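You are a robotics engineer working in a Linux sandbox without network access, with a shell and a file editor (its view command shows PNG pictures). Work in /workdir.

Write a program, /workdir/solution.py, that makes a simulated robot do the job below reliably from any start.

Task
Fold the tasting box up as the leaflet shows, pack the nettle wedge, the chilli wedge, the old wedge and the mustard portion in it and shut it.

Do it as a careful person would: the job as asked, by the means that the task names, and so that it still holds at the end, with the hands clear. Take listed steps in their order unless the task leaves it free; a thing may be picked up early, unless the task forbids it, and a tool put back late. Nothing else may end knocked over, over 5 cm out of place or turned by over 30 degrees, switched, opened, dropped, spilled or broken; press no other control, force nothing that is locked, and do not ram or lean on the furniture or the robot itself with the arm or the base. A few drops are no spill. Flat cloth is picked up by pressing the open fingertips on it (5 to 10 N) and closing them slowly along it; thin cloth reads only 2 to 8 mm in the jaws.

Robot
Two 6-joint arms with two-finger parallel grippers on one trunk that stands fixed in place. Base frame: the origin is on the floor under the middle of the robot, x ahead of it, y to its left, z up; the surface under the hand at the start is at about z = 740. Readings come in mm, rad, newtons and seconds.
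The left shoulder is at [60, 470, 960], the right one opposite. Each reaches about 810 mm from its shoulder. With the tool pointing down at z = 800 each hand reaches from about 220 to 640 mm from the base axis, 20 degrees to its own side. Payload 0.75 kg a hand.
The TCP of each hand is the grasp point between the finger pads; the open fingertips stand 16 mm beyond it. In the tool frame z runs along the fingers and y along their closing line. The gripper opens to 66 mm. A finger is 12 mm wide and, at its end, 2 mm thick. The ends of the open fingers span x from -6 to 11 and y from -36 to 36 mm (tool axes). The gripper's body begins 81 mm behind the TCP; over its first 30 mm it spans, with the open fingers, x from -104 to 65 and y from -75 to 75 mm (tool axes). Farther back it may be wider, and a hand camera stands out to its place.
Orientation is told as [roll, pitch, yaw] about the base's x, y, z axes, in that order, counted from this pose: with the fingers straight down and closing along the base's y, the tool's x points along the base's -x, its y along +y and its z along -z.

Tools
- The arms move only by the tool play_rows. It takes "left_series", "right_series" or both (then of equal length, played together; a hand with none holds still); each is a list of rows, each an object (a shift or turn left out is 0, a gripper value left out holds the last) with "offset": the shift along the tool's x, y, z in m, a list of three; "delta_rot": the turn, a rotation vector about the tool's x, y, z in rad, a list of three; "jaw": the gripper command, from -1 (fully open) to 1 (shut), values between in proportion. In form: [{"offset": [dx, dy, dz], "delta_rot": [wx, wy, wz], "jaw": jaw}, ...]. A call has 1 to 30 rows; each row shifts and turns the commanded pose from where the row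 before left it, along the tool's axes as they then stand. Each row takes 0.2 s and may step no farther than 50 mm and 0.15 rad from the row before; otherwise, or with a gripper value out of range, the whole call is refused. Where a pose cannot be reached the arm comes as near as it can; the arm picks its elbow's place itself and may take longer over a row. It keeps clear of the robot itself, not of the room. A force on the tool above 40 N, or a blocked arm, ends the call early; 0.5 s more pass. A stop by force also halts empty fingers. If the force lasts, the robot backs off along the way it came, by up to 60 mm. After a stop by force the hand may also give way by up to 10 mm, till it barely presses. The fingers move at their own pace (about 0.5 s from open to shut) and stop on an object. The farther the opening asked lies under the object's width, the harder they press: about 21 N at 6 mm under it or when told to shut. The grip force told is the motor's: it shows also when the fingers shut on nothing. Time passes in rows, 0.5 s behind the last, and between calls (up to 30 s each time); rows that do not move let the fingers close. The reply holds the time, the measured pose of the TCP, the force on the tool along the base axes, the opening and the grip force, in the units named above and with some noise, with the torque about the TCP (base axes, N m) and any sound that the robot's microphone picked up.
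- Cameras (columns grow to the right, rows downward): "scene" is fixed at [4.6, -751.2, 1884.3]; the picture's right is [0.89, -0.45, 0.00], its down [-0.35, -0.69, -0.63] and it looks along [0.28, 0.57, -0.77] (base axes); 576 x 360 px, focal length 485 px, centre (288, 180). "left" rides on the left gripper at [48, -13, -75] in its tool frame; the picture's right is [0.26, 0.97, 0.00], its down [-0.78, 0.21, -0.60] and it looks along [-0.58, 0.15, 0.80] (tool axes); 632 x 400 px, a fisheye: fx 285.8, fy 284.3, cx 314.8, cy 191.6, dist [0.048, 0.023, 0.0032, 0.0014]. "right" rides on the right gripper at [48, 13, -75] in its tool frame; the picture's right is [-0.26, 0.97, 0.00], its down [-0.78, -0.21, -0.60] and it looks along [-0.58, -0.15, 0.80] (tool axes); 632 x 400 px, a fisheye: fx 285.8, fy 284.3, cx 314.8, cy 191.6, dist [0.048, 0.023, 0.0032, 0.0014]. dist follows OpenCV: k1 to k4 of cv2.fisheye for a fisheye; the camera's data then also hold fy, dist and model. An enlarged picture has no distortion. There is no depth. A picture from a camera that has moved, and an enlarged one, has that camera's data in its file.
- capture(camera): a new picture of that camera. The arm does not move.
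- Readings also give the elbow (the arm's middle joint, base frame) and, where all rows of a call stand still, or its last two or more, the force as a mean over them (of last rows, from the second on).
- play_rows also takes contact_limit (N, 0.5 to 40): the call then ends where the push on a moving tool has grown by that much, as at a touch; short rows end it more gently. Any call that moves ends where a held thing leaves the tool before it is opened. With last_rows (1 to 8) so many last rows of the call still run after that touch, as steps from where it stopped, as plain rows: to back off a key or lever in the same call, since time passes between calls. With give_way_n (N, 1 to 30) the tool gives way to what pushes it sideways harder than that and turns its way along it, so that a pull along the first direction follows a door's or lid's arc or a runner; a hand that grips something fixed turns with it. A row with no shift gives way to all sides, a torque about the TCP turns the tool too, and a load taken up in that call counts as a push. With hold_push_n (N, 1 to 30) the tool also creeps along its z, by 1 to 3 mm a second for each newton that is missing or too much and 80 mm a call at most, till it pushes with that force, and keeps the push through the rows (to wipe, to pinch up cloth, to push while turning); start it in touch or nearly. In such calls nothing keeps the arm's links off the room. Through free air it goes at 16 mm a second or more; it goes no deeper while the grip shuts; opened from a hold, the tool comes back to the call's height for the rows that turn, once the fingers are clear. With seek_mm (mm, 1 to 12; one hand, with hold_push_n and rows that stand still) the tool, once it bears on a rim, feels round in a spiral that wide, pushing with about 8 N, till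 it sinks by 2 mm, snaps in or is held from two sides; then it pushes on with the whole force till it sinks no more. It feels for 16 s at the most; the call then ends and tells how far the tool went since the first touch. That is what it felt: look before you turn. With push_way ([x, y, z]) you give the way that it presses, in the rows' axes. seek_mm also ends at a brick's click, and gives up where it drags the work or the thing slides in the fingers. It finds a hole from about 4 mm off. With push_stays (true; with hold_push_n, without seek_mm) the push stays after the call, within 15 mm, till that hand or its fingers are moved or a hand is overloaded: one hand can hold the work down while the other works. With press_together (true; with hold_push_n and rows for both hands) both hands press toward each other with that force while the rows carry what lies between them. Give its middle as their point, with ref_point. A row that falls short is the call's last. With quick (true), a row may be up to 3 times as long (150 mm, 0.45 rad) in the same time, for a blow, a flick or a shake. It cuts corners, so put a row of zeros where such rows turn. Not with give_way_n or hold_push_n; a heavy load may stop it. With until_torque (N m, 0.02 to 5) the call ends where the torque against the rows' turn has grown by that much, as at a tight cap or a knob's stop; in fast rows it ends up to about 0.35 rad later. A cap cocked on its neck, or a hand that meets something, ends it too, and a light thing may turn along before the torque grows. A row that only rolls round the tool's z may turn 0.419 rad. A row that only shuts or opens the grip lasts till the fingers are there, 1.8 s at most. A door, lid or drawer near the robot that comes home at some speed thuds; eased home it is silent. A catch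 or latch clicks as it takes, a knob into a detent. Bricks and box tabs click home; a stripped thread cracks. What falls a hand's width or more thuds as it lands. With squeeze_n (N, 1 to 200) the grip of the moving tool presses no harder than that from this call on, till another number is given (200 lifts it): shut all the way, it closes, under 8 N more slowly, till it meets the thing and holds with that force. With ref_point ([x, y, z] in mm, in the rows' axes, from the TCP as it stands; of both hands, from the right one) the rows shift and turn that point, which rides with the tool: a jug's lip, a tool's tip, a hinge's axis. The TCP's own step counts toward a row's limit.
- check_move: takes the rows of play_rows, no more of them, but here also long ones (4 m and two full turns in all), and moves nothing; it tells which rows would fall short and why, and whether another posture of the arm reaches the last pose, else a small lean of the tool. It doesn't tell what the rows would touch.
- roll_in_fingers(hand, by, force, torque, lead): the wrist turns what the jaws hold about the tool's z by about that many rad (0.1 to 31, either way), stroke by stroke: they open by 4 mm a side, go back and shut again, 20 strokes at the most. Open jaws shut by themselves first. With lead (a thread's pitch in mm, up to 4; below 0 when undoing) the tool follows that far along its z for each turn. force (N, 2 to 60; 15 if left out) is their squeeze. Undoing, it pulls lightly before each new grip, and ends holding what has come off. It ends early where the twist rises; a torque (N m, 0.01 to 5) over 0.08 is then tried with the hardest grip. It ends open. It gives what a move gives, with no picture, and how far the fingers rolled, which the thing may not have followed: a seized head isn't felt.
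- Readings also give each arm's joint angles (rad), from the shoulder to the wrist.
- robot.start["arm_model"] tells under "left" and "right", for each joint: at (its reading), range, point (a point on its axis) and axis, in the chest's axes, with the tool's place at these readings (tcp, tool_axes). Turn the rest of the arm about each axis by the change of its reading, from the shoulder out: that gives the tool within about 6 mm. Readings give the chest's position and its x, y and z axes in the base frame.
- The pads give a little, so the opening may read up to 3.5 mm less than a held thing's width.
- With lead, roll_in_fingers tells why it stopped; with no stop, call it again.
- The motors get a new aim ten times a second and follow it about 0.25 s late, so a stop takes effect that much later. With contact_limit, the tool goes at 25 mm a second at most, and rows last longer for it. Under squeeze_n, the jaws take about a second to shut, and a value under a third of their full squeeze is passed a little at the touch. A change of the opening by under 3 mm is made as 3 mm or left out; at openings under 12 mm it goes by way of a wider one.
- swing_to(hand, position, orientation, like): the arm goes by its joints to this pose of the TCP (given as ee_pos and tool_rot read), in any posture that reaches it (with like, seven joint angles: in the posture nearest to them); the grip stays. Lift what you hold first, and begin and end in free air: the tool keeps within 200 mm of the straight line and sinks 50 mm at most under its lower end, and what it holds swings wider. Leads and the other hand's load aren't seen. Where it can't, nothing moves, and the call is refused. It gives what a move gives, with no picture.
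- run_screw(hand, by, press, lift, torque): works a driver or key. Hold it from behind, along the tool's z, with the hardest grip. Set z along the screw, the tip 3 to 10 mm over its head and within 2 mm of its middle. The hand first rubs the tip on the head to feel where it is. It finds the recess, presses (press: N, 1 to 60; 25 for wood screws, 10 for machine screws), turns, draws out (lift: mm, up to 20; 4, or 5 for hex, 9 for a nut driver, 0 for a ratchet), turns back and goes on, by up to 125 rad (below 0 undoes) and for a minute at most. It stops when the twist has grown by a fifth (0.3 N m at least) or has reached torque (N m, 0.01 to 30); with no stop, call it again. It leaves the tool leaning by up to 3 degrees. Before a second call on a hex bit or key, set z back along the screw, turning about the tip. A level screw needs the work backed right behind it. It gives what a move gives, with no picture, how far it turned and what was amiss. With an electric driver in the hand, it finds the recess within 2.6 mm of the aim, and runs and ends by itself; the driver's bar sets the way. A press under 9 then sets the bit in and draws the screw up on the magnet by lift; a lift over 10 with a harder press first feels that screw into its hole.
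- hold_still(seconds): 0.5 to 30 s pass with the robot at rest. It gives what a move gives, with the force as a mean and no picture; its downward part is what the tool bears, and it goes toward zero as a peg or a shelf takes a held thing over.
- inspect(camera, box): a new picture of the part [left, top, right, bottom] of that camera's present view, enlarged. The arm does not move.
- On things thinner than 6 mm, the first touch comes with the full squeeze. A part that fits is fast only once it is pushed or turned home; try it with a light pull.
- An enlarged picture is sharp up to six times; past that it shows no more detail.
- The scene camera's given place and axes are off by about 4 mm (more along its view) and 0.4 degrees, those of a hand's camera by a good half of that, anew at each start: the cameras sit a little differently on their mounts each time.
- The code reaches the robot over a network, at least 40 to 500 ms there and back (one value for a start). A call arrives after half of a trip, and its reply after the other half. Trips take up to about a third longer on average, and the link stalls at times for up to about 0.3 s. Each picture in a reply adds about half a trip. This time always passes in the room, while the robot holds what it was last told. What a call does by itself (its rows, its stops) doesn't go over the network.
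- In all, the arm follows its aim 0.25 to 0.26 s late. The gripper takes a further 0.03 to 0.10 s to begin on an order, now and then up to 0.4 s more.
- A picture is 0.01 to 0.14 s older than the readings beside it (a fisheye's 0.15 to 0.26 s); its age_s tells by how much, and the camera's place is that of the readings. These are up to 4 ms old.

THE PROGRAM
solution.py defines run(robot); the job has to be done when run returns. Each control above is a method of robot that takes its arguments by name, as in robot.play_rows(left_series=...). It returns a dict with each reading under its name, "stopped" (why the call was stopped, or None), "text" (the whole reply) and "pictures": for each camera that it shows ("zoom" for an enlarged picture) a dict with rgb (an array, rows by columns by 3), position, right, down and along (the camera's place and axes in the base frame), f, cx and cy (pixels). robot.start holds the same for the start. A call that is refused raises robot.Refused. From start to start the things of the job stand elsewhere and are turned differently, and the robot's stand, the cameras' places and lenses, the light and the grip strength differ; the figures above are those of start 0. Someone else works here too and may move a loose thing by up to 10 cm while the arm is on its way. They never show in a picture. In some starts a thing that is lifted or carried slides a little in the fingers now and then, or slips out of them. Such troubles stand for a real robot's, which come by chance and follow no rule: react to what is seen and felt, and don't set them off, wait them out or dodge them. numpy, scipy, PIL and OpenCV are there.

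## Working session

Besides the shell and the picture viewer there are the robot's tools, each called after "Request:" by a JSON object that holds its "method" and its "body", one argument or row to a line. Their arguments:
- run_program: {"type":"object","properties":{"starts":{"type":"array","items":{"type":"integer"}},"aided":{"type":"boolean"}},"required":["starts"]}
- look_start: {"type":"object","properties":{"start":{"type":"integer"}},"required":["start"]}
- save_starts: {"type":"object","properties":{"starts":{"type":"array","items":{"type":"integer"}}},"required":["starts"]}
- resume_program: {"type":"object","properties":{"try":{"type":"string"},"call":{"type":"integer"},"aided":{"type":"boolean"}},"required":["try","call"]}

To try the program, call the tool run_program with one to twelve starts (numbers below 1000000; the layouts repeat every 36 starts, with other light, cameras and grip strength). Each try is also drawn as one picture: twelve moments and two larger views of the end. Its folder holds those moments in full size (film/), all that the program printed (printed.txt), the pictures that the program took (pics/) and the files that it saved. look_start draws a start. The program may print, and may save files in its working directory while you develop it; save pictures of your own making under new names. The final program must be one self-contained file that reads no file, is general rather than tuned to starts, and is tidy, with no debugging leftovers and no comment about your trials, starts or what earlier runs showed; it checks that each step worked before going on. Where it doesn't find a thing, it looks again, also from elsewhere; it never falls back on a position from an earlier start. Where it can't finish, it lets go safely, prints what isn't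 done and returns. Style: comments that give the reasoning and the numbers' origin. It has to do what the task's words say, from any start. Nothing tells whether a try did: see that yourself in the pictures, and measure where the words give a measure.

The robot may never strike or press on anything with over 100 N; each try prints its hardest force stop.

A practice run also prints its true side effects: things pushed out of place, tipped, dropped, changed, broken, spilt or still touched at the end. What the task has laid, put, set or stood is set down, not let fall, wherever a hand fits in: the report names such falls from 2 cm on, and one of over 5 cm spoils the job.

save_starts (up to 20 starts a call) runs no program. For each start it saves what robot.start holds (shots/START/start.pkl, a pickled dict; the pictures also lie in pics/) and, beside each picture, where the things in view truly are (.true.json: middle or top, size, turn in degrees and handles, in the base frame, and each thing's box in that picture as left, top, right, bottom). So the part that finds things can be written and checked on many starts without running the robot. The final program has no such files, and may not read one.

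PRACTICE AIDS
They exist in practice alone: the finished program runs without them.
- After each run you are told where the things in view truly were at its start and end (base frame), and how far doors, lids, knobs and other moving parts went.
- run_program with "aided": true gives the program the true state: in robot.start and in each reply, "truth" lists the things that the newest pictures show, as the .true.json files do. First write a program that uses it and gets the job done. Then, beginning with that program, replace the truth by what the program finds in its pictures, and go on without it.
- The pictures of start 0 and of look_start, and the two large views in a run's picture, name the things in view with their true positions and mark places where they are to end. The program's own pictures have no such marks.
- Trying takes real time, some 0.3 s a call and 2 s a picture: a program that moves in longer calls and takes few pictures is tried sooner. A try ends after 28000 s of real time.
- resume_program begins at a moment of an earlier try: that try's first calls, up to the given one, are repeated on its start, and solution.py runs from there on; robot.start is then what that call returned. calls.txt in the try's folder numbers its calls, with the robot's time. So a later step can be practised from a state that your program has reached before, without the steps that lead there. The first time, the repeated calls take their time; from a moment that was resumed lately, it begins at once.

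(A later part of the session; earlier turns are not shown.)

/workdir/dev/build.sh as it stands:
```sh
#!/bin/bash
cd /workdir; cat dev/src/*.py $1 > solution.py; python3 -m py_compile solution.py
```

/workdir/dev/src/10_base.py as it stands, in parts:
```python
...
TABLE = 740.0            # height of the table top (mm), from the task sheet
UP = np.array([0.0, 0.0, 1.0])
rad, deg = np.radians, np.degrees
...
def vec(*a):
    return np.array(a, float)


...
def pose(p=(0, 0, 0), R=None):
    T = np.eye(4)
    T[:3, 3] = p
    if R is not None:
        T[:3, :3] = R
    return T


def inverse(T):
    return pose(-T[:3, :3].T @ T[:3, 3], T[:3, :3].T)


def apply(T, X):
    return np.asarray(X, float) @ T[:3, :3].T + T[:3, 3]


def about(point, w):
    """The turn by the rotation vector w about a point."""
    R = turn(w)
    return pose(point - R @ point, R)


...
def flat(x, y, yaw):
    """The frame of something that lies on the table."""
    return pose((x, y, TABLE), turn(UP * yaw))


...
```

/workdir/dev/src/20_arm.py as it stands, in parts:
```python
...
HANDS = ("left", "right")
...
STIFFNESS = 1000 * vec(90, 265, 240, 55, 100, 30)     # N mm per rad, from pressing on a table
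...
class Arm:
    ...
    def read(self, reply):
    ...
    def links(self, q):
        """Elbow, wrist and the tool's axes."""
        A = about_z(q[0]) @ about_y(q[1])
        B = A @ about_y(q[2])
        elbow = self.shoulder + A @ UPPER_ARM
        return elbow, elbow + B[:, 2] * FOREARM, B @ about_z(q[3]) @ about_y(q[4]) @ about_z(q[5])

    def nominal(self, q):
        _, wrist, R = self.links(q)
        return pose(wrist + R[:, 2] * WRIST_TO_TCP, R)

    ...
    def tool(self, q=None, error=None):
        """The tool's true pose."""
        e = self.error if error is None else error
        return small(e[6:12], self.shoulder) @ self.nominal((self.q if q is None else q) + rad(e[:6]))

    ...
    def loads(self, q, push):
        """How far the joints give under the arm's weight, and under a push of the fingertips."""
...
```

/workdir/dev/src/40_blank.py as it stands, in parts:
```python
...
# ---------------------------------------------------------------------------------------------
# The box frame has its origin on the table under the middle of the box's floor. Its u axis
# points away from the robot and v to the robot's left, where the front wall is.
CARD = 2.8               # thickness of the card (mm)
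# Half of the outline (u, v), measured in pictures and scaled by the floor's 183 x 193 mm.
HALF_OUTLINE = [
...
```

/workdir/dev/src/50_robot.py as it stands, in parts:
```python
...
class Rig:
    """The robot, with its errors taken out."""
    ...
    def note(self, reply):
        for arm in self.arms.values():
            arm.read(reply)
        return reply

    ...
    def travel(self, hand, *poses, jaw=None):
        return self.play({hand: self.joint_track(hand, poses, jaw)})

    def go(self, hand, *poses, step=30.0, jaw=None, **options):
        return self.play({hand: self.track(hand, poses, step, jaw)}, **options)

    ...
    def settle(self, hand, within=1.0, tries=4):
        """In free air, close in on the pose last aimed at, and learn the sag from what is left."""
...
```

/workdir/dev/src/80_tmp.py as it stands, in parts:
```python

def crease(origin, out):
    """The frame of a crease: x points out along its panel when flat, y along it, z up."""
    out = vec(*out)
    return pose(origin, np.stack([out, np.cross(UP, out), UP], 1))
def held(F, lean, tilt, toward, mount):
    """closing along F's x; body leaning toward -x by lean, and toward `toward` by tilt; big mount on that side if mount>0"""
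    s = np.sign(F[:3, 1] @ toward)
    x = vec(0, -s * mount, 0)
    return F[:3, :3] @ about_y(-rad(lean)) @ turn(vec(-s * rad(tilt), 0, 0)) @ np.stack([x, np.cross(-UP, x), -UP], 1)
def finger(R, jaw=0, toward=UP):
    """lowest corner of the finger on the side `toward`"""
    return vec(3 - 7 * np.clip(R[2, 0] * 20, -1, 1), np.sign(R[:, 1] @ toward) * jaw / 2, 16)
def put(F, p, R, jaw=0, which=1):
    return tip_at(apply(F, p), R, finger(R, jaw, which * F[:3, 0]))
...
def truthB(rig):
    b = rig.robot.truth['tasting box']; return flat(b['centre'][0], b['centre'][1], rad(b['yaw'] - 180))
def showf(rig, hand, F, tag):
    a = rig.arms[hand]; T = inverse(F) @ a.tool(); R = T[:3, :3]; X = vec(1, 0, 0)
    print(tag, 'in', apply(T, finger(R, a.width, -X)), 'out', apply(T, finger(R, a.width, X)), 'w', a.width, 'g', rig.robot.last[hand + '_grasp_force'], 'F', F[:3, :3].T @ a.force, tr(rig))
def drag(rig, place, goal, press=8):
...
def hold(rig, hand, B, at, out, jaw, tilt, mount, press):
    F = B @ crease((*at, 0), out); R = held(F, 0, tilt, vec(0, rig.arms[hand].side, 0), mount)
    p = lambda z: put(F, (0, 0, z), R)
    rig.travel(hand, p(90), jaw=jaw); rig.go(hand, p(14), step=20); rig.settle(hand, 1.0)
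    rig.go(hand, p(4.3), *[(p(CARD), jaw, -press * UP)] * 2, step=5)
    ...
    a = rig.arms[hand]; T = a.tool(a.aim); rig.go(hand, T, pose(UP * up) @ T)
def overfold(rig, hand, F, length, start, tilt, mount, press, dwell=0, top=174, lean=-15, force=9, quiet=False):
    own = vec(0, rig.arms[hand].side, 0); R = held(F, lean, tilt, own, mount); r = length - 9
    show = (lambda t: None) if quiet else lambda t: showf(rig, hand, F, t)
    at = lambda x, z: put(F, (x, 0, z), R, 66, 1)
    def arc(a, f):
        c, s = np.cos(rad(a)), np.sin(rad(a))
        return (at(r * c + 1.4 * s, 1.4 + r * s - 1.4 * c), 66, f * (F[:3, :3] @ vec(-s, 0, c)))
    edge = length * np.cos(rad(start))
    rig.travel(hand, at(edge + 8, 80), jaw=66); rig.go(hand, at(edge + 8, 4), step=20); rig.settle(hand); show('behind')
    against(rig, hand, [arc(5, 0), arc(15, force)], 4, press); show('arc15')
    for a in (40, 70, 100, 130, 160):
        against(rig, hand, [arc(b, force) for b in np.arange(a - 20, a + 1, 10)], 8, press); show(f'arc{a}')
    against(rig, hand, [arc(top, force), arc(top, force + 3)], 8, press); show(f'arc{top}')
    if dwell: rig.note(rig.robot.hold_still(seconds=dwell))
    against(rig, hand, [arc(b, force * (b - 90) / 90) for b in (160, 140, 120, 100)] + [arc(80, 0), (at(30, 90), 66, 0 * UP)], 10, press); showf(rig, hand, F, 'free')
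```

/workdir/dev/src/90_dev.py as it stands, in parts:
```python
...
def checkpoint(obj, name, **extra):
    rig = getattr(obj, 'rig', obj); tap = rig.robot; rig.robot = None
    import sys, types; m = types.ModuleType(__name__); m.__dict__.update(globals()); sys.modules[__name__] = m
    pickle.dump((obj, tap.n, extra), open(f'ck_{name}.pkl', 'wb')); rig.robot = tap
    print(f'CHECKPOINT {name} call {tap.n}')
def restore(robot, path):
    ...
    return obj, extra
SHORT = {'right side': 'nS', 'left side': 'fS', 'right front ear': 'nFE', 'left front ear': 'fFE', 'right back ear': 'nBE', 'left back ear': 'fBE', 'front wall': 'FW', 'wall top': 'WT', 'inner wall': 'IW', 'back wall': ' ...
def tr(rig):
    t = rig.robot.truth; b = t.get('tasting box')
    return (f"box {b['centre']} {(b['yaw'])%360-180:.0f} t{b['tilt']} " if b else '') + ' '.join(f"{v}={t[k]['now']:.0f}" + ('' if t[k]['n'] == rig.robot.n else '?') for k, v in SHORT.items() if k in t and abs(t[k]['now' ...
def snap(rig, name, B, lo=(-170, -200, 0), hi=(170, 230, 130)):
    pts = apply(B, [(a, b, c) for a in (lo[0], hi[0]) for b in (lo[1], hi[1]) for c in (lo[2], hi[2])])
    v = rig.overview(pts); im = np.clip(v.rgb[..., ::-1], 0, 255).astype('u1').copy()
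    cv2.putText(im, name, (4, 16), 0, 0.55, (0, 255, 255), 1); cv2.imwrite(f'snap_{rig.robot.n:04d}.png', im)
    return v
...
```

```bash
cd /workdir; cat > dev/exp/e15.py <<'EOF'
def run(robot):
    rig, ex = restore(robot, '/workdir/runs/035_start33/ck_side.pkl'); B = flat(420, 52.5, rad(-1))
    rig.travel('left', B @ put(crease((0, 200, 0), (1, 0, 0)), (0, 0, 120), held(crease((0, 0, 0), (1, 0, 0)), 0, 35, vec(0, 1, 0), -1)))
    hold(rig, 'right', B, (0, 25), (1, 0, 0), 40, 30, 1, 25)
    overfold(rig, 'left', B @ crease((91.5, 43, 0), (1, 0, 0)), 53.5, 18, 42, -1, 25, lean=-6)
    snap(rig, 'far', B)
    overfold(rig, 'left', B @ crease((-91.5, 43, 0), (-1, 0, 0)), 53.5, 22, 42, -1, 25, dwell=10, lean=-10)
    snap(rig, 'near', B)
    checkpoint(rig, 'up', B=B)
EOF
dev/build.sh dev/exp/e15.py
```

```text
(no output)
```

Request:
{"method": "resume_program", "body": {
  "try": "035_start33",
  "call": 152,
  "aided": true
}}

```text
start 33: the program ran to its end; ended at 281 s after 35 calls; force stops 0; side effects: wj box is still touched; picture: runs/037_start33/film.png
truly, at the start (base frame, mm): tasting box middle [382.0, 36.0, 741.0], turned 179.0 degrees; nettle wedge middle [610.0, 443.0, 752.0], turned -72.0 degrees; tasting box inside top [381.0, 34.0, 743.0], turned 179.0 degrees; chilli wedge middle [277.0, 322.0, 752.0], turned -84.0 degrees; old wedge middle [648.0, -295.0, 752.0], turned 108.0 degrees; mustard portion middle [619.0, -426.0, 752.0], turned 146.0 degrees; tasting box wall top middle [385.0, 189.0, 741.0], turned to -0.0 degrees (shut 90.0, open 0.0); tasting box inner wall middle [386.0, 218.0, 741.0], turned to -0.0 degrees (shut 90.0, open 0.0); tasting box front wall middle [385.0, 159.0, 741.0], turned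 to -0.0 degrees (shut 90.0, open 0.0); tasting box right front ear middle [267.0, 161.0, 741.0], turned to -0.0 degrees (shut 90.0, open 0.0); tasting box left front ear middle [503.0, 156.0, 741.0], turned to -0.0 degrees (shut 90.0, open 0.0); tasting box right side middle [263.0, 39.0, 741.0], turned to 0.0 degrees (shut 90.0, open 0.0); tasting box left side middle [500.0, 33.0, 741.0], turned to 0.0 degrees (shut 90.0, open 0.0); tasting box right back ear middle [261.0, -84.0, 741.0], turned to 0.0 degrees (shut 90.0, open 0.0); tasting box back wall middle [378.0, -87.0, 741.0], turned to -0.0 degrees (shut 90.0, open 0.0); tasting box right lid wing middle [268.0, -206.0, 741.0], turned to 0.0 degrees (shut 90.0, open 0.0)
truly, at the end (base frame, mm): tasting box middle [415.0, 54.0, 741.0], turned -179.0 degrees; nettle wedge middle [610.0, 443.0, 752.0], turned -72.0 degrees; tasting box inside top [415.0, 53.0, 743.0], turned -179.0 degrees; chilli wedge middle [277.0, 322.0, 752.0], turned -84.0 degrees; old wedge middle [648.0, -295.0, 752.0], turned 108.0 degrees; mustard portion middle [619.0, -426.0, 752.0], turned 146.0 degrees; tasting box right side middle [308.0, 53.0, 764.0], turned to 56.7 degrees (shut 90.0, open 0.0); tasting box front wall middle [413.0, 178.0, 742.0], turned to 0.1 degrees (shut 90.0, open 0.0); tasting box left side middle [531.0, 56.0, 750.0], turned to 18.5 degrees (shut 90.0, open 0.0); tasting box right front ear middle [307.0, 176.0, 764.0], turned to 0.0 degrees (shut 90.0, open 0.0); tasting box wall top middle [413.0, 208.0, 742.0], turned to 0.0 degrees (shut 90.0, open 0.0); tasting box back wall middle [416.0, -69.0, 742.0], turned to 0.0 degrees (shut 90.0, open 0.0); tasting box left front ear middle [530.0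, 178.0, 750.0], turned to -0.0 degrees (shut 90.0, open 0.0); tasting box inner wall middle [413.0, 237.0, 742.0], turned to -0.0 degrees (shut 90.0, open 0.0); tasting box right back ear middle [310.0, -69.0, 764.0], turned to 0.0 degrees (shut 90.0, open 0.0); tasting box left back ear middle [533.0, -67.0, 750.0], turned to -0.0 degrees (shut 90.0, open 0.0)
truly, parts that move: tasting box wall top turns from 90 (shut) to 0 (open) degrees: -0 at the start, -0 to -0 on the way, 0 at the end; tasting box inner wall turns from 90 (shut) to 0 (open) degrees: -0 at the start, -0 to -0 on the way, -0 at the end; tasting box front wall turns from 90 (shut) to 0 (open) degrees: -0 at the start, -0 to 0.1 on the way, 0.1 at the end; tasting box right front ear turns from 90 (shut) to 0 (open) degrees: -0 at the start, -0 to -0 on the way, 0 at the end; tasting box left front ear turns from 90 (shut) to 0 (open) degrees: -0 at the start, -0 to -0 on the way, -0 at the end; tasting box right side turns from 90 (shut) to 0 (open) degrees: 0 at the start, 0 to 98.4 on the way, 56.7 at the end; tasting box left side turns from 90 (shut) to 0 (open) degrees: 0 at the start, 0 to 18.6 on the way, 18.5 at the end; tasting box right back ear turns from 90 (shut) to 0 (open) degrees: 0 at the start, 0 to 0 on the way, 0 at the end
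behind in [-8.3 -0.4 10.5] out [57.3 -0.7  3.4] w 66.0 g 0.0 F [0.9 0.2 1.3] box [419.0, 50.0, 741.0] -1 t0 nS=22 fS=18
arc15 in [-24.5 -11.5  36.6] out [ 41.2 -12.4  30.2] w 66.0 g 0.0 F [ 8.3 -4.1 -4.3] box [419.0, 50.0, 741.0] -1 t0 nS=22 fS=19
arc40 in [-44.4 -16.7  45.3] out [ 21.1 -19.3  38.4] w 66.0 g 0.1 F [ 8.3 -3.9 -4.4] box [420.0, 50.0, 741.0] -1 t0 nS=22 fS=19
arc70 in [-73.2 -22.5  50.3] out [ -7.8 -26.6  42.5] w 66.0 g 0.0 F [ 8.2 -4.4 -2.8] box [433.0, 41.0, 741.0] -2 t0 nS=22 fS=19
arc100 in [-99.4 -15.4  42.7] out [-34.1 -19.7  34. ] w 66.0 g 0.1 F [ 7.6 -4.  -4.1] box [436.0, 40.0, 741.0] -2 t0 nS=22 fS=19
arc130 in [-119.2   -7.4   27.2] out [-54.  -11.   18.1] w 66.0 g 0.1 F [ 5.  -3.9 -4.4] box [436.0, 40.0, 741.0] -2 t0 nS=22 fS=19
arc160 in [-115.2    2.8   16.7] out [-49.7   1.5   8.7] w 66.0 g 0.0 F [ 1.5 -1.4  1.2] box [436.0, 40.0, 741.0] -2 t0 nS=22 fS=19
arc174 in [-114.2    4.4    8.8] out [-49.1   2.9   2.1] w 65.5 g 0.1 F [-0.1  1.5 11. ] box [436.0, 40.0, 741.0] -2 t0 nS=22 fS=19
free in [-36.9   1.7  95.1] out [28.8  1.7 88.3] w 66.0 g 0.1 F [-0.2  0.3 -3.2] box [436.0, 40.0, 741.0] -2 t0 nS=22 fS=19
behind in [-7.7  0.2 16.4] out [57.3 -0.2  4.8] w 66.0 g 0.0 F [ 2.1 -2.   3.6] box [414.0, 54.0, 741.0] 1 t0 nS=22 fS=18
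arc15 in [-25.6   5.1  31.9] out [39.2  5.  19.6] w 66.0 g 0.4 F [ 3.5 -2.8 -4.5] box [414.0, 54.0, 741.0] 1 t0 nS=45 fS=18
arc40 in [-42.3   1.3  49.8] out [22.4  2.7 37.1] w 66.0 g 0.1 F [ 4.1  0.5 -8. ] box [414.0, 54.0, 741.0] 1 t0 nS=70 fS=18
arc70 in [-64.5  -5.1  60.6] out [ 0.2 -2.9 48.1] w 66.0 g 1.2 F [ 6.6  0.3 -1.6] box [414.0, 54.0, 741.0] 1 t0 nS=98 fS=18
arc100 in [-97.7 -18.   60.8] out [-33.1 -13.9  48.3] w 66.0 g 0.0 F [ 3.3 -3.1  2. ] box [414.0, 54.0, 741.0] 1 t0 nS=64 fS=18
arc130 in [-109.8  -16.9   45.2] out [-45.  -13.8  33.5] w 66.0 g 0.0 F [ 3.1 -2.9  3.2] box [414.0, 54.0, 741.0] 1 t0 nS=57 fS=18
arc160 in [-111.3  -12.6   21.9] out [-46.2 -11.2  11.1] w 66.0 g 0.0 F [ 3.1 -2.6  1.9] box [414.0, 54.0, 741.0] 1 t0 nS=57 fS=18
arc174 in [-105.7   -5.2   13.2] out [-40.6  -5.6   2.3] w 66.0 g 0.0 F [ 4.4 -4.4 12.3] box [414.0, 54.0, 741.0] 1 t0 nS=57 fS=18
free in [-36.3   0.  100.6] out [28.7 -0.2 89.1] w 66.0 g 0.1 F [-3.7  2.5 -3.4] box [415.0, 54.0, 741.0] 1 t0 nS=57 fS=18
CHECKPOINT up call 187
```

```bash
cd /workdir; python3 - <<'EOF'
p='dev/src/80_tmp.py'; s=open(p).read()
s=s[:s.index('def overfold')]
s=s.replace("""'F', F[:3, :3].T @ a.force, tr(rig))""","""'felt', F[:3, :3].T @ felt(a), tr(rig))""")
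s+='''def felt(a):
    J = np.stack([a.loads(a.q, d)[1] for d in np.eye(3)], 1)
    w = STIFFNESS / STIFFNESS.max()
    return np.linalg.lstsq(J * w[:, None] ** 0.5, (a.aim + a.strain - a.q) * w ** 0.5, rcond=None)[0]
def overfold(rig, hand, F, length, start, tilt, mount, dwell=0, lean=-15, quiet=False, down=10):
    own = vec(0, rig.arms[hand].side, 0); R = held(F, lean, tilt, own, mount); r = length - 11
    show = (lambda t: None) if quiet else lambda t: showf(rig, hand, F, t)
    at = lambda x, z: put(F, (x, 0, z), R, 66, 1)
    def arc(a, r=r):
        c, s = np.cos(rad(a)), np.sin(rad(a))
        return at(r * c + 1.4 * s, 1.4 + r * s - 1.4 * c)
    edge = length * np.cos(rad(start))
    rig.travel(hand, at(edge + 8, 80), jaw=66); rig.go(hand, at(edge + 8, 4), step=20); rig.settle(hand); show('behind')
    for a, q in ((8, r - 2), (20, r - 6), (40, r - 6), (60, r - 4), (80, r), (100, r), (120, r), (140, r), (160, r), (174, r)):
        rig.go(hand, arc(a, q), step=5); show(f'arc{a}')
    rig.go(hand, (arc(174), 66, -down * UP), (arc(174), 66, -down * UP)); show('down')
    if dwell: rig.note(rig.robot.hold_still(seconds=dwell))
    rig.go(hand, *[arc(b) for b in (160, 140, 120, 100, 80)], at(30, 90), step=10); showf(rig, hand, F, 'free')
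'''
open(p,'w').write(s)
EOF
sed -i 's/-1, 25, /-1, /' dev/exp/e15.py; dev/build.sh dev/exp/e15.py
```

```text
(no output)
```

Request:
{"method": "resume_program", "body": {
  "try": "035_start33",
  "call": 152,
  "aided": true
}}

```text
start 33: the program crashed; ended at 258 s after 26 calls; force stops 1, the hardest at 41 N; side effects: none; picture: runs/038_start33/film.png
truly, at the start (base frame, mm): tasting box middle [382.0, 36.0, 741.0], turned 179.0 degrees; nettle wedge middle [610.0, 443.0, 752.0], turned -72.0 degrees; tasting box inside top [381.0, 34.0, 743.0], turned 179.0 degrees; chilli wedge middle [277.0, 322.0, 752.0], turned -84.0 degrees; old wedge middle [648.0, -295.0, 752.0], turned 108.0 degrees; mustard portion middle [619.0, -426.0, 752.0], turned 146.0 degrees; tasting box wall top middle [385.0, 189.0, 741.0], turned to -0.0 degrees (shut 90.0, open 0.0); tasting box inner wall middle [386.0, 218.0, 741.0], turned to -0.0 degrees (shut 90.0, open 0.0); tasting box front wall middle [385.0, 159.0, 741.0], turned to -0.0 degrees (shut 90.0, open 0.0); tasting box right front ear middle [267.0, 161.0, 741.0], turned to -0.0 degrees (shut 90.0, open 0.0); tasting box left front ear middle [503.0, 156.0, 741.0], turned to -0.0 degrees (shut 90.0, open 0.0); tasting box right side middle [263.0, 39.0, 741.0], turned to 0.0 degrees (shut 90.0, open 0.0); tasting box left side middle [500.0, 33.0, 741.0], turned to 0.0 degrees (shut 90.0, open 0.0); tasting box right back ear middle [261.0, -84.0, 741.0], turned to 0.0 degrees (shut 90.0, open 0.0); tasting box back wall middle [378.0, -87.0, 741.0], turned to -0.0 degrees (shut 90.0, open 0.0); tasting box right lid wing middle [268.0, -206.0, 741.0], turned to 0.0 degrees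 (shut 90.0, open 0.0)
truly, at the end (base frame, mm): tasting box middle [396.0, 62.0, 742.0], turned -179.0 degrees; nettle wedge middle [610.0, 443.0, 752.0], turned -72.0 degrees; tasting box inside top [396.0, 60.0, 743.0], turned -179.0 degrees; chilli wedge middle [277.0, 322.0, 752.0], turned -84.0 degrees; old wedge middle [648.0, -295.0, 752.0], turned 108.0 degrees; mustard portion middle [619.0, -426.0, 752.0], turned 146.0 degrees; tasting box left side middle [493.0, 63.0, 768.0], turned to 78.6 degrees (shut 90.0, open 0.0); tasting box front wall middle [394.0, 185.0, 742.0], turned to 0.1 degrees (shut 90.0, open 0.0); tasting box right side middle [280.0, 59.0, 752.0], turned to 22.2 degrees (shut 90.0, open 0.0); tasting box wall top middle [393.0, 215.0, 742.0], turned to 0.0 degrees (shut 90.0, open 0.0); tasting box back wall middle [398.0, -62.0, 742.0], turned to 0.0 degrees (shut 90.0, open 0.0); tasting box left front ear middle [493.0, 186.0, 767.0], turned to -5.3 degrees (shut 90.0, open 0.0); tasting box right front ear middle [278.0, 182.0, 752.0], turned to 0.0 degrees (shut 90.0, open 0.0); tasting box inner wall middle [393.0, 244.0, 742.0], turned to -0.0 degrees (shut 90.0, open 0.0); tasting box left back ear middle [498.0, -59.0, 767.0], turned to -5.3 degrees (shut 90.0, open 0.0); tasting box right back ear middle [282.0, -63.0, 752.0], turned to 0.0 degrees (shut 90.0, open 0.0)
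truly, parts that move: tasting box wall top turns from 90 (shut) to 0 (open) degrees: -0 at the start, -0 to -0 on the way, 0 at the end; tasting box inner wall turns from 90 (shut) to 0 (open) degrees: -0 at the start, -0 to -0 on the way, -0 at the end; tasting box front wall turns from 90 (shut) to 0 (open) degrees: -0 at the start, -0 to 0.1 on the way, 0.1 at the end; tasting box right front ear turns from 90 (shut) to 0 (open) degrees: -0 at the start, -0 to -0 on the way, 0 at the end; tasting box left front ear turns from 90 (shut) to 0 (open) degrees: -0 at the start, -16.8 to -0 on the way, -5.3 at the end; tasting box right side turns from 90 (shut) to 0 (open) degrees: 0 at the start, 0 to 22.2 on the way, 22.2 at the end; tasting box left side turns from 90 (shut) to 0 (open) degrees: 0 at the start, 0 to 142.7 on the way, 78.6 at the end; tasting box right back ear turns from 90 (shut) to 0 (open) degrees: 0 at the start, 0 to 0 on the way, 0 at the end
.  41.6] w 66.0 g 0.4 felt [-4.   2.2  3.1] box [419.0, 50.0, 741.0] -1 t0 nS=22 fS=76
arc100 in [-65.    2.   49.9] out [ 0.6  3.1 43.6] w 66.0 g 0.3 felt [-5.4  3.2  3.3] box [419.0, 50.0, 741.0] -1 t0 nS=22 fS=90
arc120 in [-77.5   2.   48.3] out [-11.8   3.2  42.3] w 66.0 g 0.4 felt [-4.5  1.9  0.6] box [419.0, 50.0, 741.0] -1 t0 nS=22 fS=107
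arc140 in [-86.    2.1  44.3] out [-20.2   3.2  38.8] w 66.0 g 0.4 felt [-3.2 -0.3 -4.1] box [419.0, 50.0, 741.0] -1 t0 nS=22 fS=119
arc160 in [-92.1   1.2  33.7] out [-26.3   2.4  28.5] w 66.0 g 0.0 felt [-3.7  0.  -5.2] box [419.0, 50.0, 741.0] -1 t0 nS=22 fS=135 fFE=-1 fBE=-1
arc174 in [-90.9  -0.   29.5] out [-25.    1.3  25.1] w 66.0 g 0.4 felt [-3.4 -1.  -9.7] box [419.0, 50.0, 741.0] -1 t0 nS=22 fS=138 fFE=-6 fBE=-6
down in [-92.8   0.8  26.3] out [-26.9   1.3  22.3] w 66.0 g 0.3 felt [ -3.2  -0.8 -17.6] box [419.0, 50.0, 741.0] -1 t0 nS=22 fS=143 fFE=-17 fBE=-17
free in [-32.8   0.3  98. ] out [32.9  0.4 91.2] w 66.0 g 0.0 felt [-2.5  1.6  0.6] box [419.0, 50.0, 741.0] -1 t0 nS=22 fS=79 fFE=-5 fBE=-5
   call 178 play_rows [] stopped in row 7 (right hand): the force on the tool passed its limit at 41 N (the readings are from after the stop) (hand on the other arm); the commanded pose is now the measured one
Traceback (most recent call last):
  File "solution.py", line 770, in run
    overfold(rig, 'left', B @ crease((-91.5, 43, 0), (-1, 0, 0)), 53.5, 22, 42, -1, dwell=10, lean=-10)
    ~~~~~~~~^^^^^^^^^^^^^^^^^^^^^^^^^^^^^^^^^^^^^^^^^^^^^^^^^^^^^^^^^^^^^^^^^^^^^^^^^^^^^^^^^^^^^^^^^^^
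  File "solution.py", line 713, in overfold
    rig.travel(hand, at(edge + 8, 80), jaw=66); rig.go(hand, at(edge + 8, 4), step=20); rig.settle(hand); show('behind')
    ~~~~~~~~~~^^^^^^^^^^^^^^^^^^^^^^^^^^^^^^^^
  File "solution.py", line 534, in travel
    return self.play({hand: self.joint_track(hand, poses, jaw)})
           ~~~~~~~~~^^^^^^^^^^^^^^^^^^^^^^^^^^^^^^^^^^^^^^^^^^^^
  File "solution.py", line 494, in play
    raise Trouble("a move was stopped: " + str(reply["stopped"] or short))
<run_path>.Trouble: a move was stopped: stopped in row 7 (right hand): the force on the tool passed its limit at 41 N (the readings are from after the stop) (hand on the other arm); the commanded pose is now the measured one
```

```bash
cd /workdir; cat $(ls -d runs/* | tail -1)/printed.txt | cut -c1-200 | head -7
```

```text
behind in [-6.8  0.5 10.6] out [58.8  0.3  3.8] w 66.0 g 0.0 felt [ 0.3 -0.3 -0.1] box [419.0, 50.0, 741.0] -1 t0 nS=22 fS=18
arc8 in [-18.7   0.3  16.7] out [47.1  1.1 11. ] w 66.0 g 0.8 felt [-4.   2.1 -0.2] box [419.0, 50.0, 741.0] -1 t0 nS=22 fS=25
arc20 in [-23.    0.5  24.2] out [42.7  1.4 18.5] w 66.0 g 0.4 felt [-4.7  2.5 -0.2] box [419.0, 50.0, 741.0] -1 t0 nS=22 fS=35
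arc40 in [-30.2   0.4  33.3] out [35.5  1.2 27.4] w 66.0 g 0.7 felt [-4.9  3.   1.2] box [419.0, 50.0, 741.0] -1 t0 nS=22 fS=47
arc60 in [-40.7   1.2  42. ] out [25.   1.7 35.6] w 66.0 g 0.4 felt [-3.1  1.6  1. ] box [419.0, 50.0, 741.0] -1 t0 nS=22 fS=62
arc80 in [-52.5   2.2  48.2] out [13.2  3.  41.6] w 66.0 g 0.4 felt [-4.   2.2  3.1] box [419.0, 50.0, 741.0] -1 t0 nS=22 fS=76
arc100 in [-65.    2.   49.9] out [ 0.6  3.1 43.6] w 66.0 g 0.3 felt [-5.4  3.2  3.3] box [419.0, 50.0, 741.0] -1 t0 nS=22 fS=90
```

View /workdir/runs/038_start33/film.png

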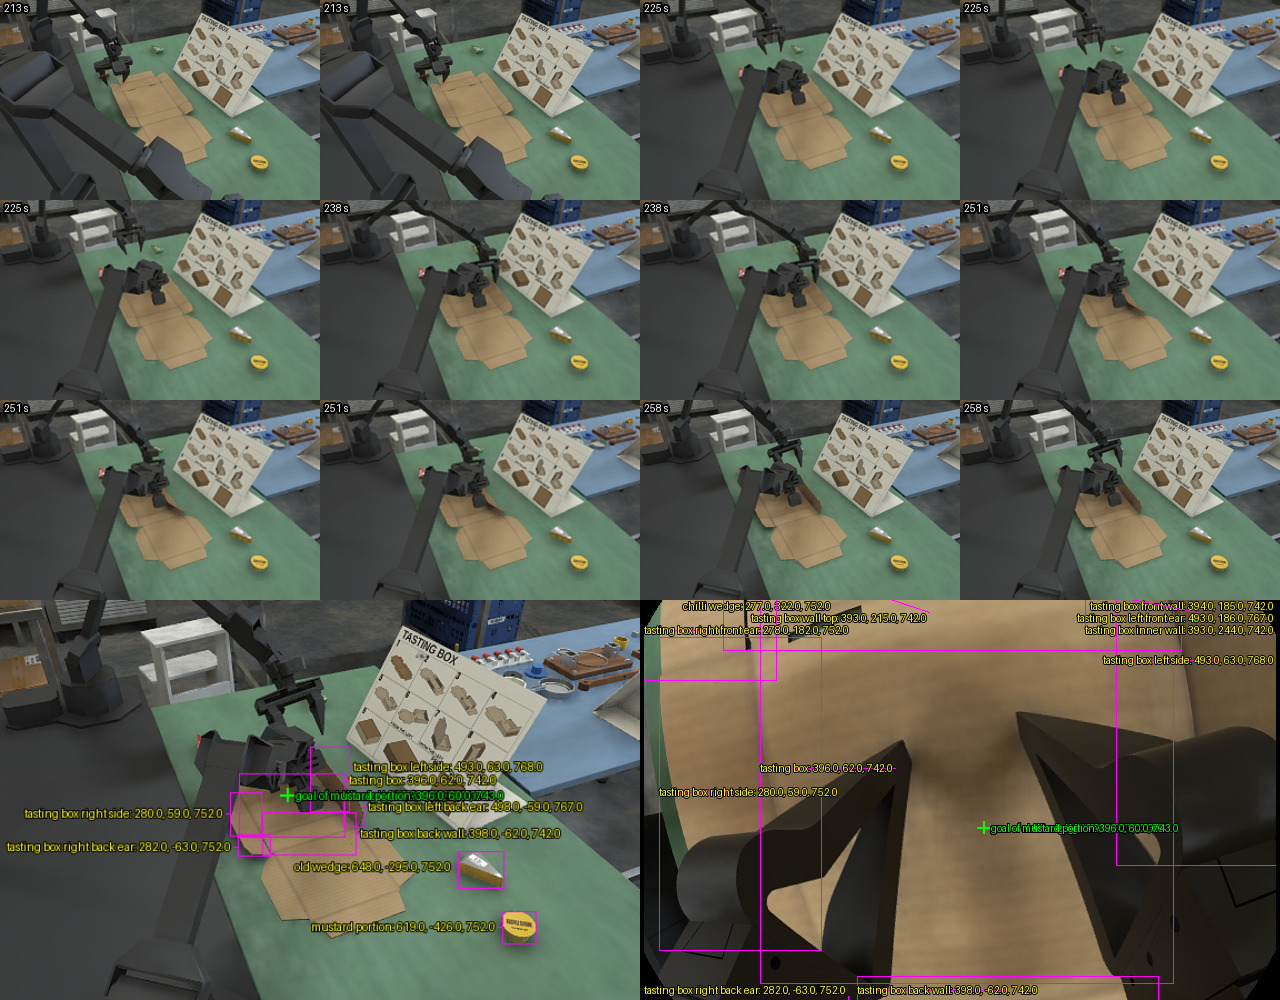

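```bash
cd /workdir
cat > dev/src/35_box.py <<'EOF'


# ---------------------------------------------------------------------------------------------
# The box as a set of hinged panels
# ---------------------------------------------------------------------------------------------
# The box frame has its origin on the table under the middle of the box's floor. Its u axis
# points away from the robot and v to the robot's left, where the front wall is. The sizes are
# measured in pictures of the flat blank.

CARD = 2.8               # thickness of the card (mm); it hinges about its middle
U, V = vec(1, 0, 0), vec(0, 1, 0)


def crease(origin, out):
    """The frame of a crease: x points out along its flat panel, y along the crease, z up."""
    return pose(origin, np.stack([out, np.cross(UP, out), UP], 1))


class Panel:
    def __init__(self, parent, at, out, corners):
        self.parent = parent
        self.crease = crease((*at, 0), out)
        self.corners = np.c_[corners, np.zeros(len(corners))]
        self.length = ((self.corners - self.crease[:3, 3]) @ out).max()


def strip(*half):
    """An outline that is the same on both sides of the v axis."""
    return list(half) + [(-u, v) for u, v in half[::-1]]


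PANELS = {
    "floor": Panel(None, (0, 0), V, strip((91.5, -96.5), (91.5, 96.5))),
    "front": Panel("floor", (0, 96.5), V, strip((91.5, 96.5), (91.5, 149.6))),
    "top": Panel("front", (0, 149.6), V, strip((89, 149.6), (89, 156.4))),
    "inner": Panel("top", (0, 156.4), V, strip((89, 156.4), (86.5, 209.4))),
    "back": Panel("floor", (0, -96.5), -V, strip((91.5, -149.5), (91.5, -96.5))),
    "lid": Panel("back", (0, -149.5), -V, strip((87, -332.7), (87, -149.5))),
    "flap": Panel("lid", (0, -332.7), -V, strip((70.5, -377.3), (82.5, -332.7))),
}
for where, s in (("near", -1), ("far", 1)):
    PANELS[where + " side"] = Panel("floor", (91.5 * s, 0), U * s, np.multiply(
        [(91.5, -93.2), (145, -93.2), (145, 93.2), (91.5, 93.2)], (s, 1)))
    for end, t in (("front", 1), ("back", -1)):
        PANELS[f"{where} {end} ear"] = Panel(where + " side", (118 * s, 93.2 * t), V * t, np.multiply(
            [(94, 93.2), (143.2, 93.2), (143.2, 133.5), (133, 153.5), (94, 153.5)], (s, t)))
    PANELS[where + " wing"] = Panel("lid", (87 * s, -240), U * s, np.multiply(
        [(87, -326), (132.4, -307.6), (132.4, -203), (122, -184), (112, -170), (100, -158),
         (87, -154.3)], (s, 1)))


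def folded(angles):
    """For each panel, the move from its place in the flat blank to where the angles put it."""
    moves = {None: np.eye(4)}
    for name, panel in PANELS.items():
        hinge = panel.crease[:3, 3] + UP * CARD / 2
        moves[name] = moves[panel.parent] @ about(hinge, -panel.crease[:3, 1] * rad(angles.get(name, 0)))
    return moves
EOF
python3 - <<'EOF'
p='/workdir/dev/src/40_blank.py'; s=open(p).read()
a=s.index('# The box frame has its origin'); b=s.index('# Half of the outline')
s=s[:a]+'\n'+s[b:]; open(p,'w').write(s)
p='/workdir/dev/src/80_tmp.py'; s=open(p).read()
a=s.index('def crease'); b=s.index('def held'); s=s[:a]+s[b:]; open(p,'w').write(s)
EOF
cat >> dev/src/90_dev.py <<'EOF'
TRUE = {'right side': 'near side', 'left side': 'far side', 'right front ear': 'near front ear', 'left front ear': 'far front ear', 'right back ear': 'near back ear', 'left back ear': 'far back ear', 'front wall': 'front', 'wall top': 'top', 'inner wall': 'inner', 'back wall': 'back', 'lid': 'lid', 'right lid wing': 'near wing', 'left lid wing': 'far wing', 'lid flap': 'flap'}
def true_angles(rig):
    t = rig.robot.truth; return {v: t[k]['now'] for k, v in TRUE.items() if k in t}
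def hand_boxes(jaw):
    b = [('rail', (-22, -75, -98), (22, 75, -73)), ('mount', (-118, -25, -138), (-25, 25, -95)), ('cam', (20, -30, -97), (65, 30, -70)), ('wrist', (-35, -40, -230), (35, 40, -98))]
    for s in (1, -1):
        for z0, z1 in ((8, 16), (-2, 8), (-15, -2), (-30, -15), (-45, -30), (-73, -45)):
            f = min(1, (16 - (0.6 * z0 + 0.4 * z1)) / 73); y = sorted((s * jaw / 2, s * (jaw / 2 + 2 + 25 * f)))
            b.append(('finger' if z1 > -40 else 'fbase', (-4 - 26 * f, y[0], z0), (10 + 20 * f, y[1], z1)))
    return [n for n, _, _ in b], np.array([l for _, l, _ in b], float), np.array([h for _, _, h in b], float)
_G = np.array([(a, b, c) for a in np.linspace(0, 1, 5) for b in np.linspace(0, 1, 5) for c in np.linspace(0, 1, 5) if sum(x in (0, 1) for x in (a, b, c)) >= 2])
def hand_points(jaw):
    n, lo, hi = hand_boxes(jaw); return np.repeat(n, len(_G)), (lo[:, None] + (hi - lo)[:, None] * _G).reshape(-1, 3)
def to_hand(T, jaw, P):
    n, lo, hi = hand_boxes(jaw); Q = apply(inverse(T), P)[:, None]; d = np.maximum(lo - Q, Q - hi)
    return n, np.linalg.norm(np.maximum(d, 0), axis=2) + np.minimum(d.max(2), 0)
def panel_points(B, angles):
    M = folded(angles); names, P = [], []
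    for k, p in PANELS.items():
        c = p.corners + UP * 1.4
        if abs((M[k][2, 2]) - 1) < 1e-3 and abs(M[k][2, 3]) < 1: continue
        e = np.vstack([np.linspace(a, b, int(np.linalg.norm(b - a) / 6) + 2) for a, b in zip(c, np.roll(c, -1, 0))])
        e = np.vstack([e] + [c.mean(0) + (e[::2] - c.mean(0)) * f for f in (0.75, 0.5, 0.25)])
        P.append(apply(B @ M[k], e)); names += [k] * len(e)
    return np.array(names), (np.vstack(P) if P else np.zeros((0, 3)))
def clearances(rig, state, B=None, angles=None):
    """state: hand -> (q, jaw, push)"""
    out = {}; T = {h: rig.arms[h].tool(state[h][0]) for h in HANDS}
    def put_(k, d): out[k] = min(out.get(k, 999), d)
    for h, o in (HANDS, HANDS[::-1]):
        n, P = hand_points(state[h][1]); P = apply(T[h], P)
        m, d = to_hand(T[o], state[o][1], P); i, j = np.unravel_index(d.argmin(), d.shape); put_(f'{h[0]}.{n[i]}-{o[0]}.{m[j]}', d.min())
        body = n != 'finger'; i = P[body, 2].argmin(); put_(f'{h[0]}.{n[body][i]}-table', P[body, 2].min() - TABLE)
        a = rig.arms[h]; C = apply(a.nominal(state[h][0] + sum(a.loads(state[h][0], state[h][2]))), hand_points(state[h][1])[1])
        put_(f'{h[0]}-platform', np.maximum(C[:, 0] - 180, C[:, 2] - 840).min())
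        put_(f'{h[0]}-reach', 606 - np.linalg.norm(a.links(state[h][0])[1] - a.shoulder))
        if angles:
            pn, PP = panel_points(B, angles)
            if len(PP):
                m, d = to_hand(T[h], state[h][1], PP); d = d[:, [k != 'finger' for k in m]]; m = [k for k in m if k != 'finger']
                i, j = np.unravel_index(d.argmin(), d.shape); put_(f'{h[0]}.{m[j]}-{pn[i]}', d.min())
    return out
_play = Rig.play
def _checked(self, tracks, **options):
    if getattr(self, 'watch', True) and isinstance(self.robot, Tap):
        worst = {}; st_ = {h: (a.aim, a.jaw, a.push) for h, a in self.arms.items()}
        B = truthB(self) if 'tasting box' in self.robot.truth else None; ang = true_angles(self) if B is not None else None
        for i in range(max(len(t) for t in tracks.values())):
            for h, t in tracks.items():
                s = t[min(i, len(t) - 1)]; st_[h] = (s[0], st_[h][1] if s[1] is None else s[1], s[2] if len(s) > 2 and s[2] is not None else np.zeros(3))
            for k, d in clearances(self, st_, B, ang).items(): worst[k] = min(worst.get(k, 999), d)
        bad = {k: round(d) for k, d in worst.items() if d < (12 if 'finger' not in k else 3)}
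        if bad and bad != getattr(self, 'lastbad', None): print('   !! call', self.robot.n + 1, bad)
        self.lastbad = bad
    return _play(self, tracks, **options)
Rig.play = _checked
EOF
cat > dev/exp/e15.py <<'EOF'
def run(robot):
    rig, ex = restore(robot, '/workdir/runs/035_start33/ck_side.pkl'); B = flat(420, 52.5, rad(-1))
    away = lambda u: B @ put(crease((u, 170, 0), U), (0, 0, 110), held(crease((0, 0, 0), U), 0, 40, V, -1))
    rig.travel('left', away(0))
    hold(rig, 'right', B, (0, 25), U, 40, 30, 1, 22)
    rig.travel('left', away(100))
    overfold(rig, 'left', B @ crease((91.5, 43, 0), U), 53.5, 18, 42, -1, lean=-6, dwell=10, top=140)
    rig.travel('left', away(100), away(-100))
    overfold(rig, 'left', B @ crease((-91.5, 43, 0), -U), 53.5, 22, 42, -1, dwell=10, lean=-10, top=140)
    rig.travel('left', away(-100))
    snap(rig, 'near', B)
    checkpoint(rig, 'up', B=B)
EOF
python3 - <<'EOF'
p='/workdir/dev/src/80_tmp.py'; s=open(p).read()
s=s[:s.index('def overfold')]
s+='''def overfold(rig, hand, F, length, start, tilt, mount, dwell=0, lean=-15, quiet=False, top=140):
    own = vec(0, rig.arms[hand].side, 0); R = held(F, lean, tilt, own, mount); r = length - 11
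    show = (lambda t: None) if quiet else lambda t: showf(rig, hand, F, t)
    at = lambda x, z: put(F, (x, 0, z), R, 66, 1)
    def arc(a, r=r, f=0):
        c, s = np.cos(rad(a)), np.sin(rad(a))
        return (at(r * c + 1.4 * s, 1.4 + r * s - 1.4 * c), 66, f * (F[:3, :3] @ vec(-s, 0, c)))
    edge = length * np.cos(rad(start))
    rig.travel(hand, at(edge + 8, 80), jaw=66); rig.go(hand, at(edge + 8, 4), step=20); rig.settle(hand); show('behind')
    rig.go(hand, arc(8, r - 2), arc(20, r - 6), arc(40, r - 6), arc(60, r - 4), step=5); show('60')
    rig.go(hand, arc(80, f=1), arc(100, f=2), arc(120, f=3), arc(top, f=4), step=5); show('top')
    f = 4
    for k in range(4):
        T = inverse(F) @ rig.arms[hand].tool(); p = apply(T, finger(T[:3, :3], 66, U)); a = deg(np.arctan2(p[2] - 1.4, p[0])) + 2
        if a > top - 2: break
        f += min(2, (top - a) * 0.25); rig.go(hand, arc(top, f=f)); show(f'more {a:.0f} {f:.1f}')
    if dwell: rig.note(rig.robot.hold_still(seconds=dwell))
    rig.go(hand, *[arc(b) for b in (120, 100, 80)], at(30, 90), step=10); showf(rig, hand, F, 'free')
'''
open(p,'w').write(s)
EOF
dev/build.sh dev/exp/e15.py
```

```text
(no output)
```

Request:
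{"method": "resume_program", "body": {
  "try": "035_start33",
  "call": 152,
  "aided": true
}}

```text
start 33: the program ran to its end; ended at 298 s after 37 calls; force stops 0; side effects: wj box is still touched; picture: runs/039_start33/film.png
truly, at the start (base frame, mm): tasting box middle [382.0, 36.0, 741.0], turned 179.0 degrees; nettle wedge middle [610.0, 443.0, 752.0], turned -72.0 degrees; tasting box inside top [381.0, 34.0, 743.0], turned 179.0 degrees; chilli wedge middle [277.0, 322.0, 752.0], turned -84.0 degrees; old wedge middle [648.0, -295.0, 752.0], turned 108.0 degrees; mustard portion middle [619.0, -426.0, 752.0], turned 146.0 degrees; tasting box wall top middle [385.0, 189.0, 741.0], turned to -0.0 degrees (shut 90.0, open 0.0); tasting box inner wall middle [386.0, 218.0, 741.0], turned to -0.0 degrees (shut 90.0, open 0.0); tasting box front wall middle [385.0, 159.0, 741.0], turned to -0.0 degrees (shut 90.0, open 0.0); tasting box right front ear middle [267.0, 161.0, 741.0], turned to -0.0 degrees (shut 90.0, open 0.0); tasting box left front ear middle [503.0, 156.0, 741.0], turned to -0.0 degrees (shut 90.0, open 0.0); tasting box right side middle [263.0, 39.0, 741.0], turned to 0.0 degrees (shut 90.0, open 0.0); tasting box left side middle [500.0, 33.0, 741.0], turned to 0.0 degrees (shut 90.0, open 0.0); tasting box right back ear middle [261.0, -84.0, 741.0], turned to 0.0 degrees (shut 90.0, open 0.0); tasting box back wall middle [378.0, -87.0, 741.0], turned to -0.0 degrees (shut 90.0, open 0.0); tasting box right lid wing middle [268.0, -206.0, 741.0], turned to 0.0 degrees (shut 90.0, open 0.0)
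truly, at the end (base frame, mm): tasting box middle [419.0, 50.0, 741.0], turned 179.0 degrees; nettle wedge middle [610.0, 443.0, 752.0], turned -72.0 degrees; tasting box inside top [419.0, 48.0, 743.0], turned 179.0 degrees; chilli wedge middle [277.0, 322.0, 752.0], turned -84.0 degrees; old wedge middle [648.0, -295.0, 752.0], turned 108.0 degrees; mustard portion middle [619.0, -426.0, 752.0], turned 146.0 degrees; tasting box left side middle [513.0, 49.0, 768.0], turned to 83.0 degrees (shut 90.0, open 0.0); tasting box right side middle [324.0, 51.0, 768.0], turned to 82.8 degrees (shut 90.0, open 0.0); tasting box front wall middle [420.0, 173.0, 742.0], turned to 0.0 degrees (shut 90.0, open 0.0); tasting box right front ear middle [325.0, 174.0, 768.0], turned to -0.6 degrees (shut 90.0, open 0.0); tasting box wall top middle [421.0, 203.0, 742.0], turned to 0.0 degrees (shut 90.0, open 0.0); tasting box left front ear middle [515.0, 171.0, 768.0], turned to -0.6 degrees (shut 90.0, open 0.0); tasting box back wall middle [417.0, -73.0, 741.0], turned to 0.0 degrees (shut 90.0, open 0.0); tasting box inner wall middle [421.0, 232.0, 742.0], turned to -0.0 degrees (shut 90.0, open 0.0); tasting box left back ear middle [512.0, -74.0, 768.0], turned to -0.6 degrees (shut 90.0, open 0.0); tasting box right back ear middle [322.0, -71.0, 768.0], turned to -0.6 degrees (shut 90.0, open 0.0)
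truly, parts that move: tasting box wall top turns from 90 (shut) to 0 (open) degrees: -0 at the start, -0 to -0 on the way, 0 at the end; tasting box inner wall turns from 90 (shut) to 0 (open) degrees: -0 at the start, -0 to -0 on the way, -0 at the end; tasting box front wall turns from 90 (shut) to 0 (open) degrees: -0 at the start, -0 to 0.1 on the way, 0 at the end; tasting box right front ear turns from 90 (shut) to 0 (open) degrees: -0 at the start, -10 to -0 on the way, -0.6 at the end; tasting box left front ear turns from 90 (shut) to 0 (open) degrees: -0 at the start, -10.9 to -0 on the way, -0.6 at the end; tasting box right side turns from 90 (shut) to 0 (open) degrees: 0 at the start, 0 to 139.5 on the way, 82.8 at the end; tasting box left side turns from 90 (shut) to 0 (open) degrees: 0 at the start, 0 to 139.9 on the way, 83 at the end; tasting box right back ear turns from 90 (shut) to 0 (open) degrees: 0 at the start, -9.9 to 0 on the way, -0.6 at the end
behind in [-6.9 -0.  10.5] out [58.7 -0.1  3.6] w 66.0 g 0.0 felt [-0.1  0.2  0.3] box [419.0, 50.0, 741.0] -1 t0 nS=22 fS=18
60 in [-40.9   0.6  42.2] out [24.8  1.3 35.8] w 66.0 g 0.4 felt [-3.2  1.8  1. ] box [419.0, 50.0, 741.0] -1 t0 nS=22 fS=62
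top in [-94.4   0.7  37.9] out [-28.7   0.8  31.7] w 66.0 g 0.6 felt [-3.7  0.3 -3.5] box [419.0, 50.0, 741.0] -1 t0 nS=22 fS=134
   !! call 171 {'r.fbase-far side': 7}
more 135 5.2 in [-94.8   0.6  37.4] out [-29.1   0.7  31.3] w 66.0 g 0.5 felt [-4.5  0.4 -4.1] box [419.0, 50.0, 741.0] -1 t0 nS=22 fS=135
more 136 6.1 in [-95.4   0.9  37.2] out [-29.7   0.8  31.1] w 66.0 g 0.1 felt [-4.4 -0.3 -5.2] box [419.0, 50.0, 741.0] -1 t0 nS=22 fS=136 fFE=-2 fBE=-2
more 137 6.9 in [-95.9   0.9  36.7] out [-30.2   0.8  30.6] w 66.0 g 0.3 felt [-4.7 -0.3 -5.5] box [419.0, 50.0, 741.0] -1 t0 nS=22 fS=137 fFE=-4 fBE=-4
more 138 7.4 in [-96.5   0.9  36.3] out [-30.8   0.6  30.2] w 66.0 g 0.6 felt [-4.8 -0.3 -5.8] box [419.0, 50.0, 741.0] -1 t0 nS=22 fS=137 fFE=-5 fBE=-5
   !! call 176 {'r.fbase-far side': 7, 'r.cam-l.finger': 3}
free in [-36.6   0.3  96.5] out [29.   0.2 89.3] w 66.0 g 0.0 felt [ 1.1 -0.9 -0.3] box [418.0, 50.0, 741.0] -1 t0 nS=22 fS=83 fFE=-1 fBE=-1
behind in [-7.8  0.4 15.5] out [57.3  0.8  4.3] w 66.0 g 0.1 felt [ 0.7 -1.2  0.9] box [418.0, 50.0, 741.0] -1 t0 nS=22 fS=83 fFE=-1 fBE=-1
60 in [-35.8   1.4  38.3] out [29.3 -0.  27.3] w 66.0 g 0.3 felt [-1.4 -2.8  6.8] box [418.0, 50.0, 741.0] -1 t0 nS=54 fS=83 fFE=-1 fBE=-1
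top in [-91.2   0.4  39.9] out [-26.1  -0.6  28.8] w 66.0 g 1.0 felt [-8.3  5.6 -7.3] box [418.0, 50.0, 741.0] -1 t0 nS=136 fS=83 nFE=-2 fFE=-1 nBE=-2 fBE=-1
   !! call 184 {'r.fbase-near side': 9}
more 136 5.1 in [-91.9   0.2  39.3] out [-26.8  -0.8  28.2] w 66.0 g 0.4 felt [-7.7  4.3 -6.6] box [418.0, 50.0, 741.0] -1 t0 nS=137 fS=83 nFE=-4 fFE=-1 nBE=-4 fBE=-1
more 137 5.8 in [-92.5   0.1  38.6] out [-27.5  -0.6  27.5] w 66.0 g 0.8 felt [-6.6  2.3 -5. ] box [418.0, 50.0, 741.0] -1 t0 nS=138 fS=83 nFE=-6 fFE=-1 nBE=-6 fBE=-1
   !! call 187 {'r.fbase-near side': 8}
free in [-36.9  -1.3 101.4] out [28.1 -1.3 89.9] w 66.0 g 0.0 felt [0.6 0.6 0. ] box [419.0, 50.0, 741.0] -1 t0 nS=83 fS=83 nFE=-1 fFE=-1 nBE=-1 fBE=-1
CHECKPOINT up call 189
```

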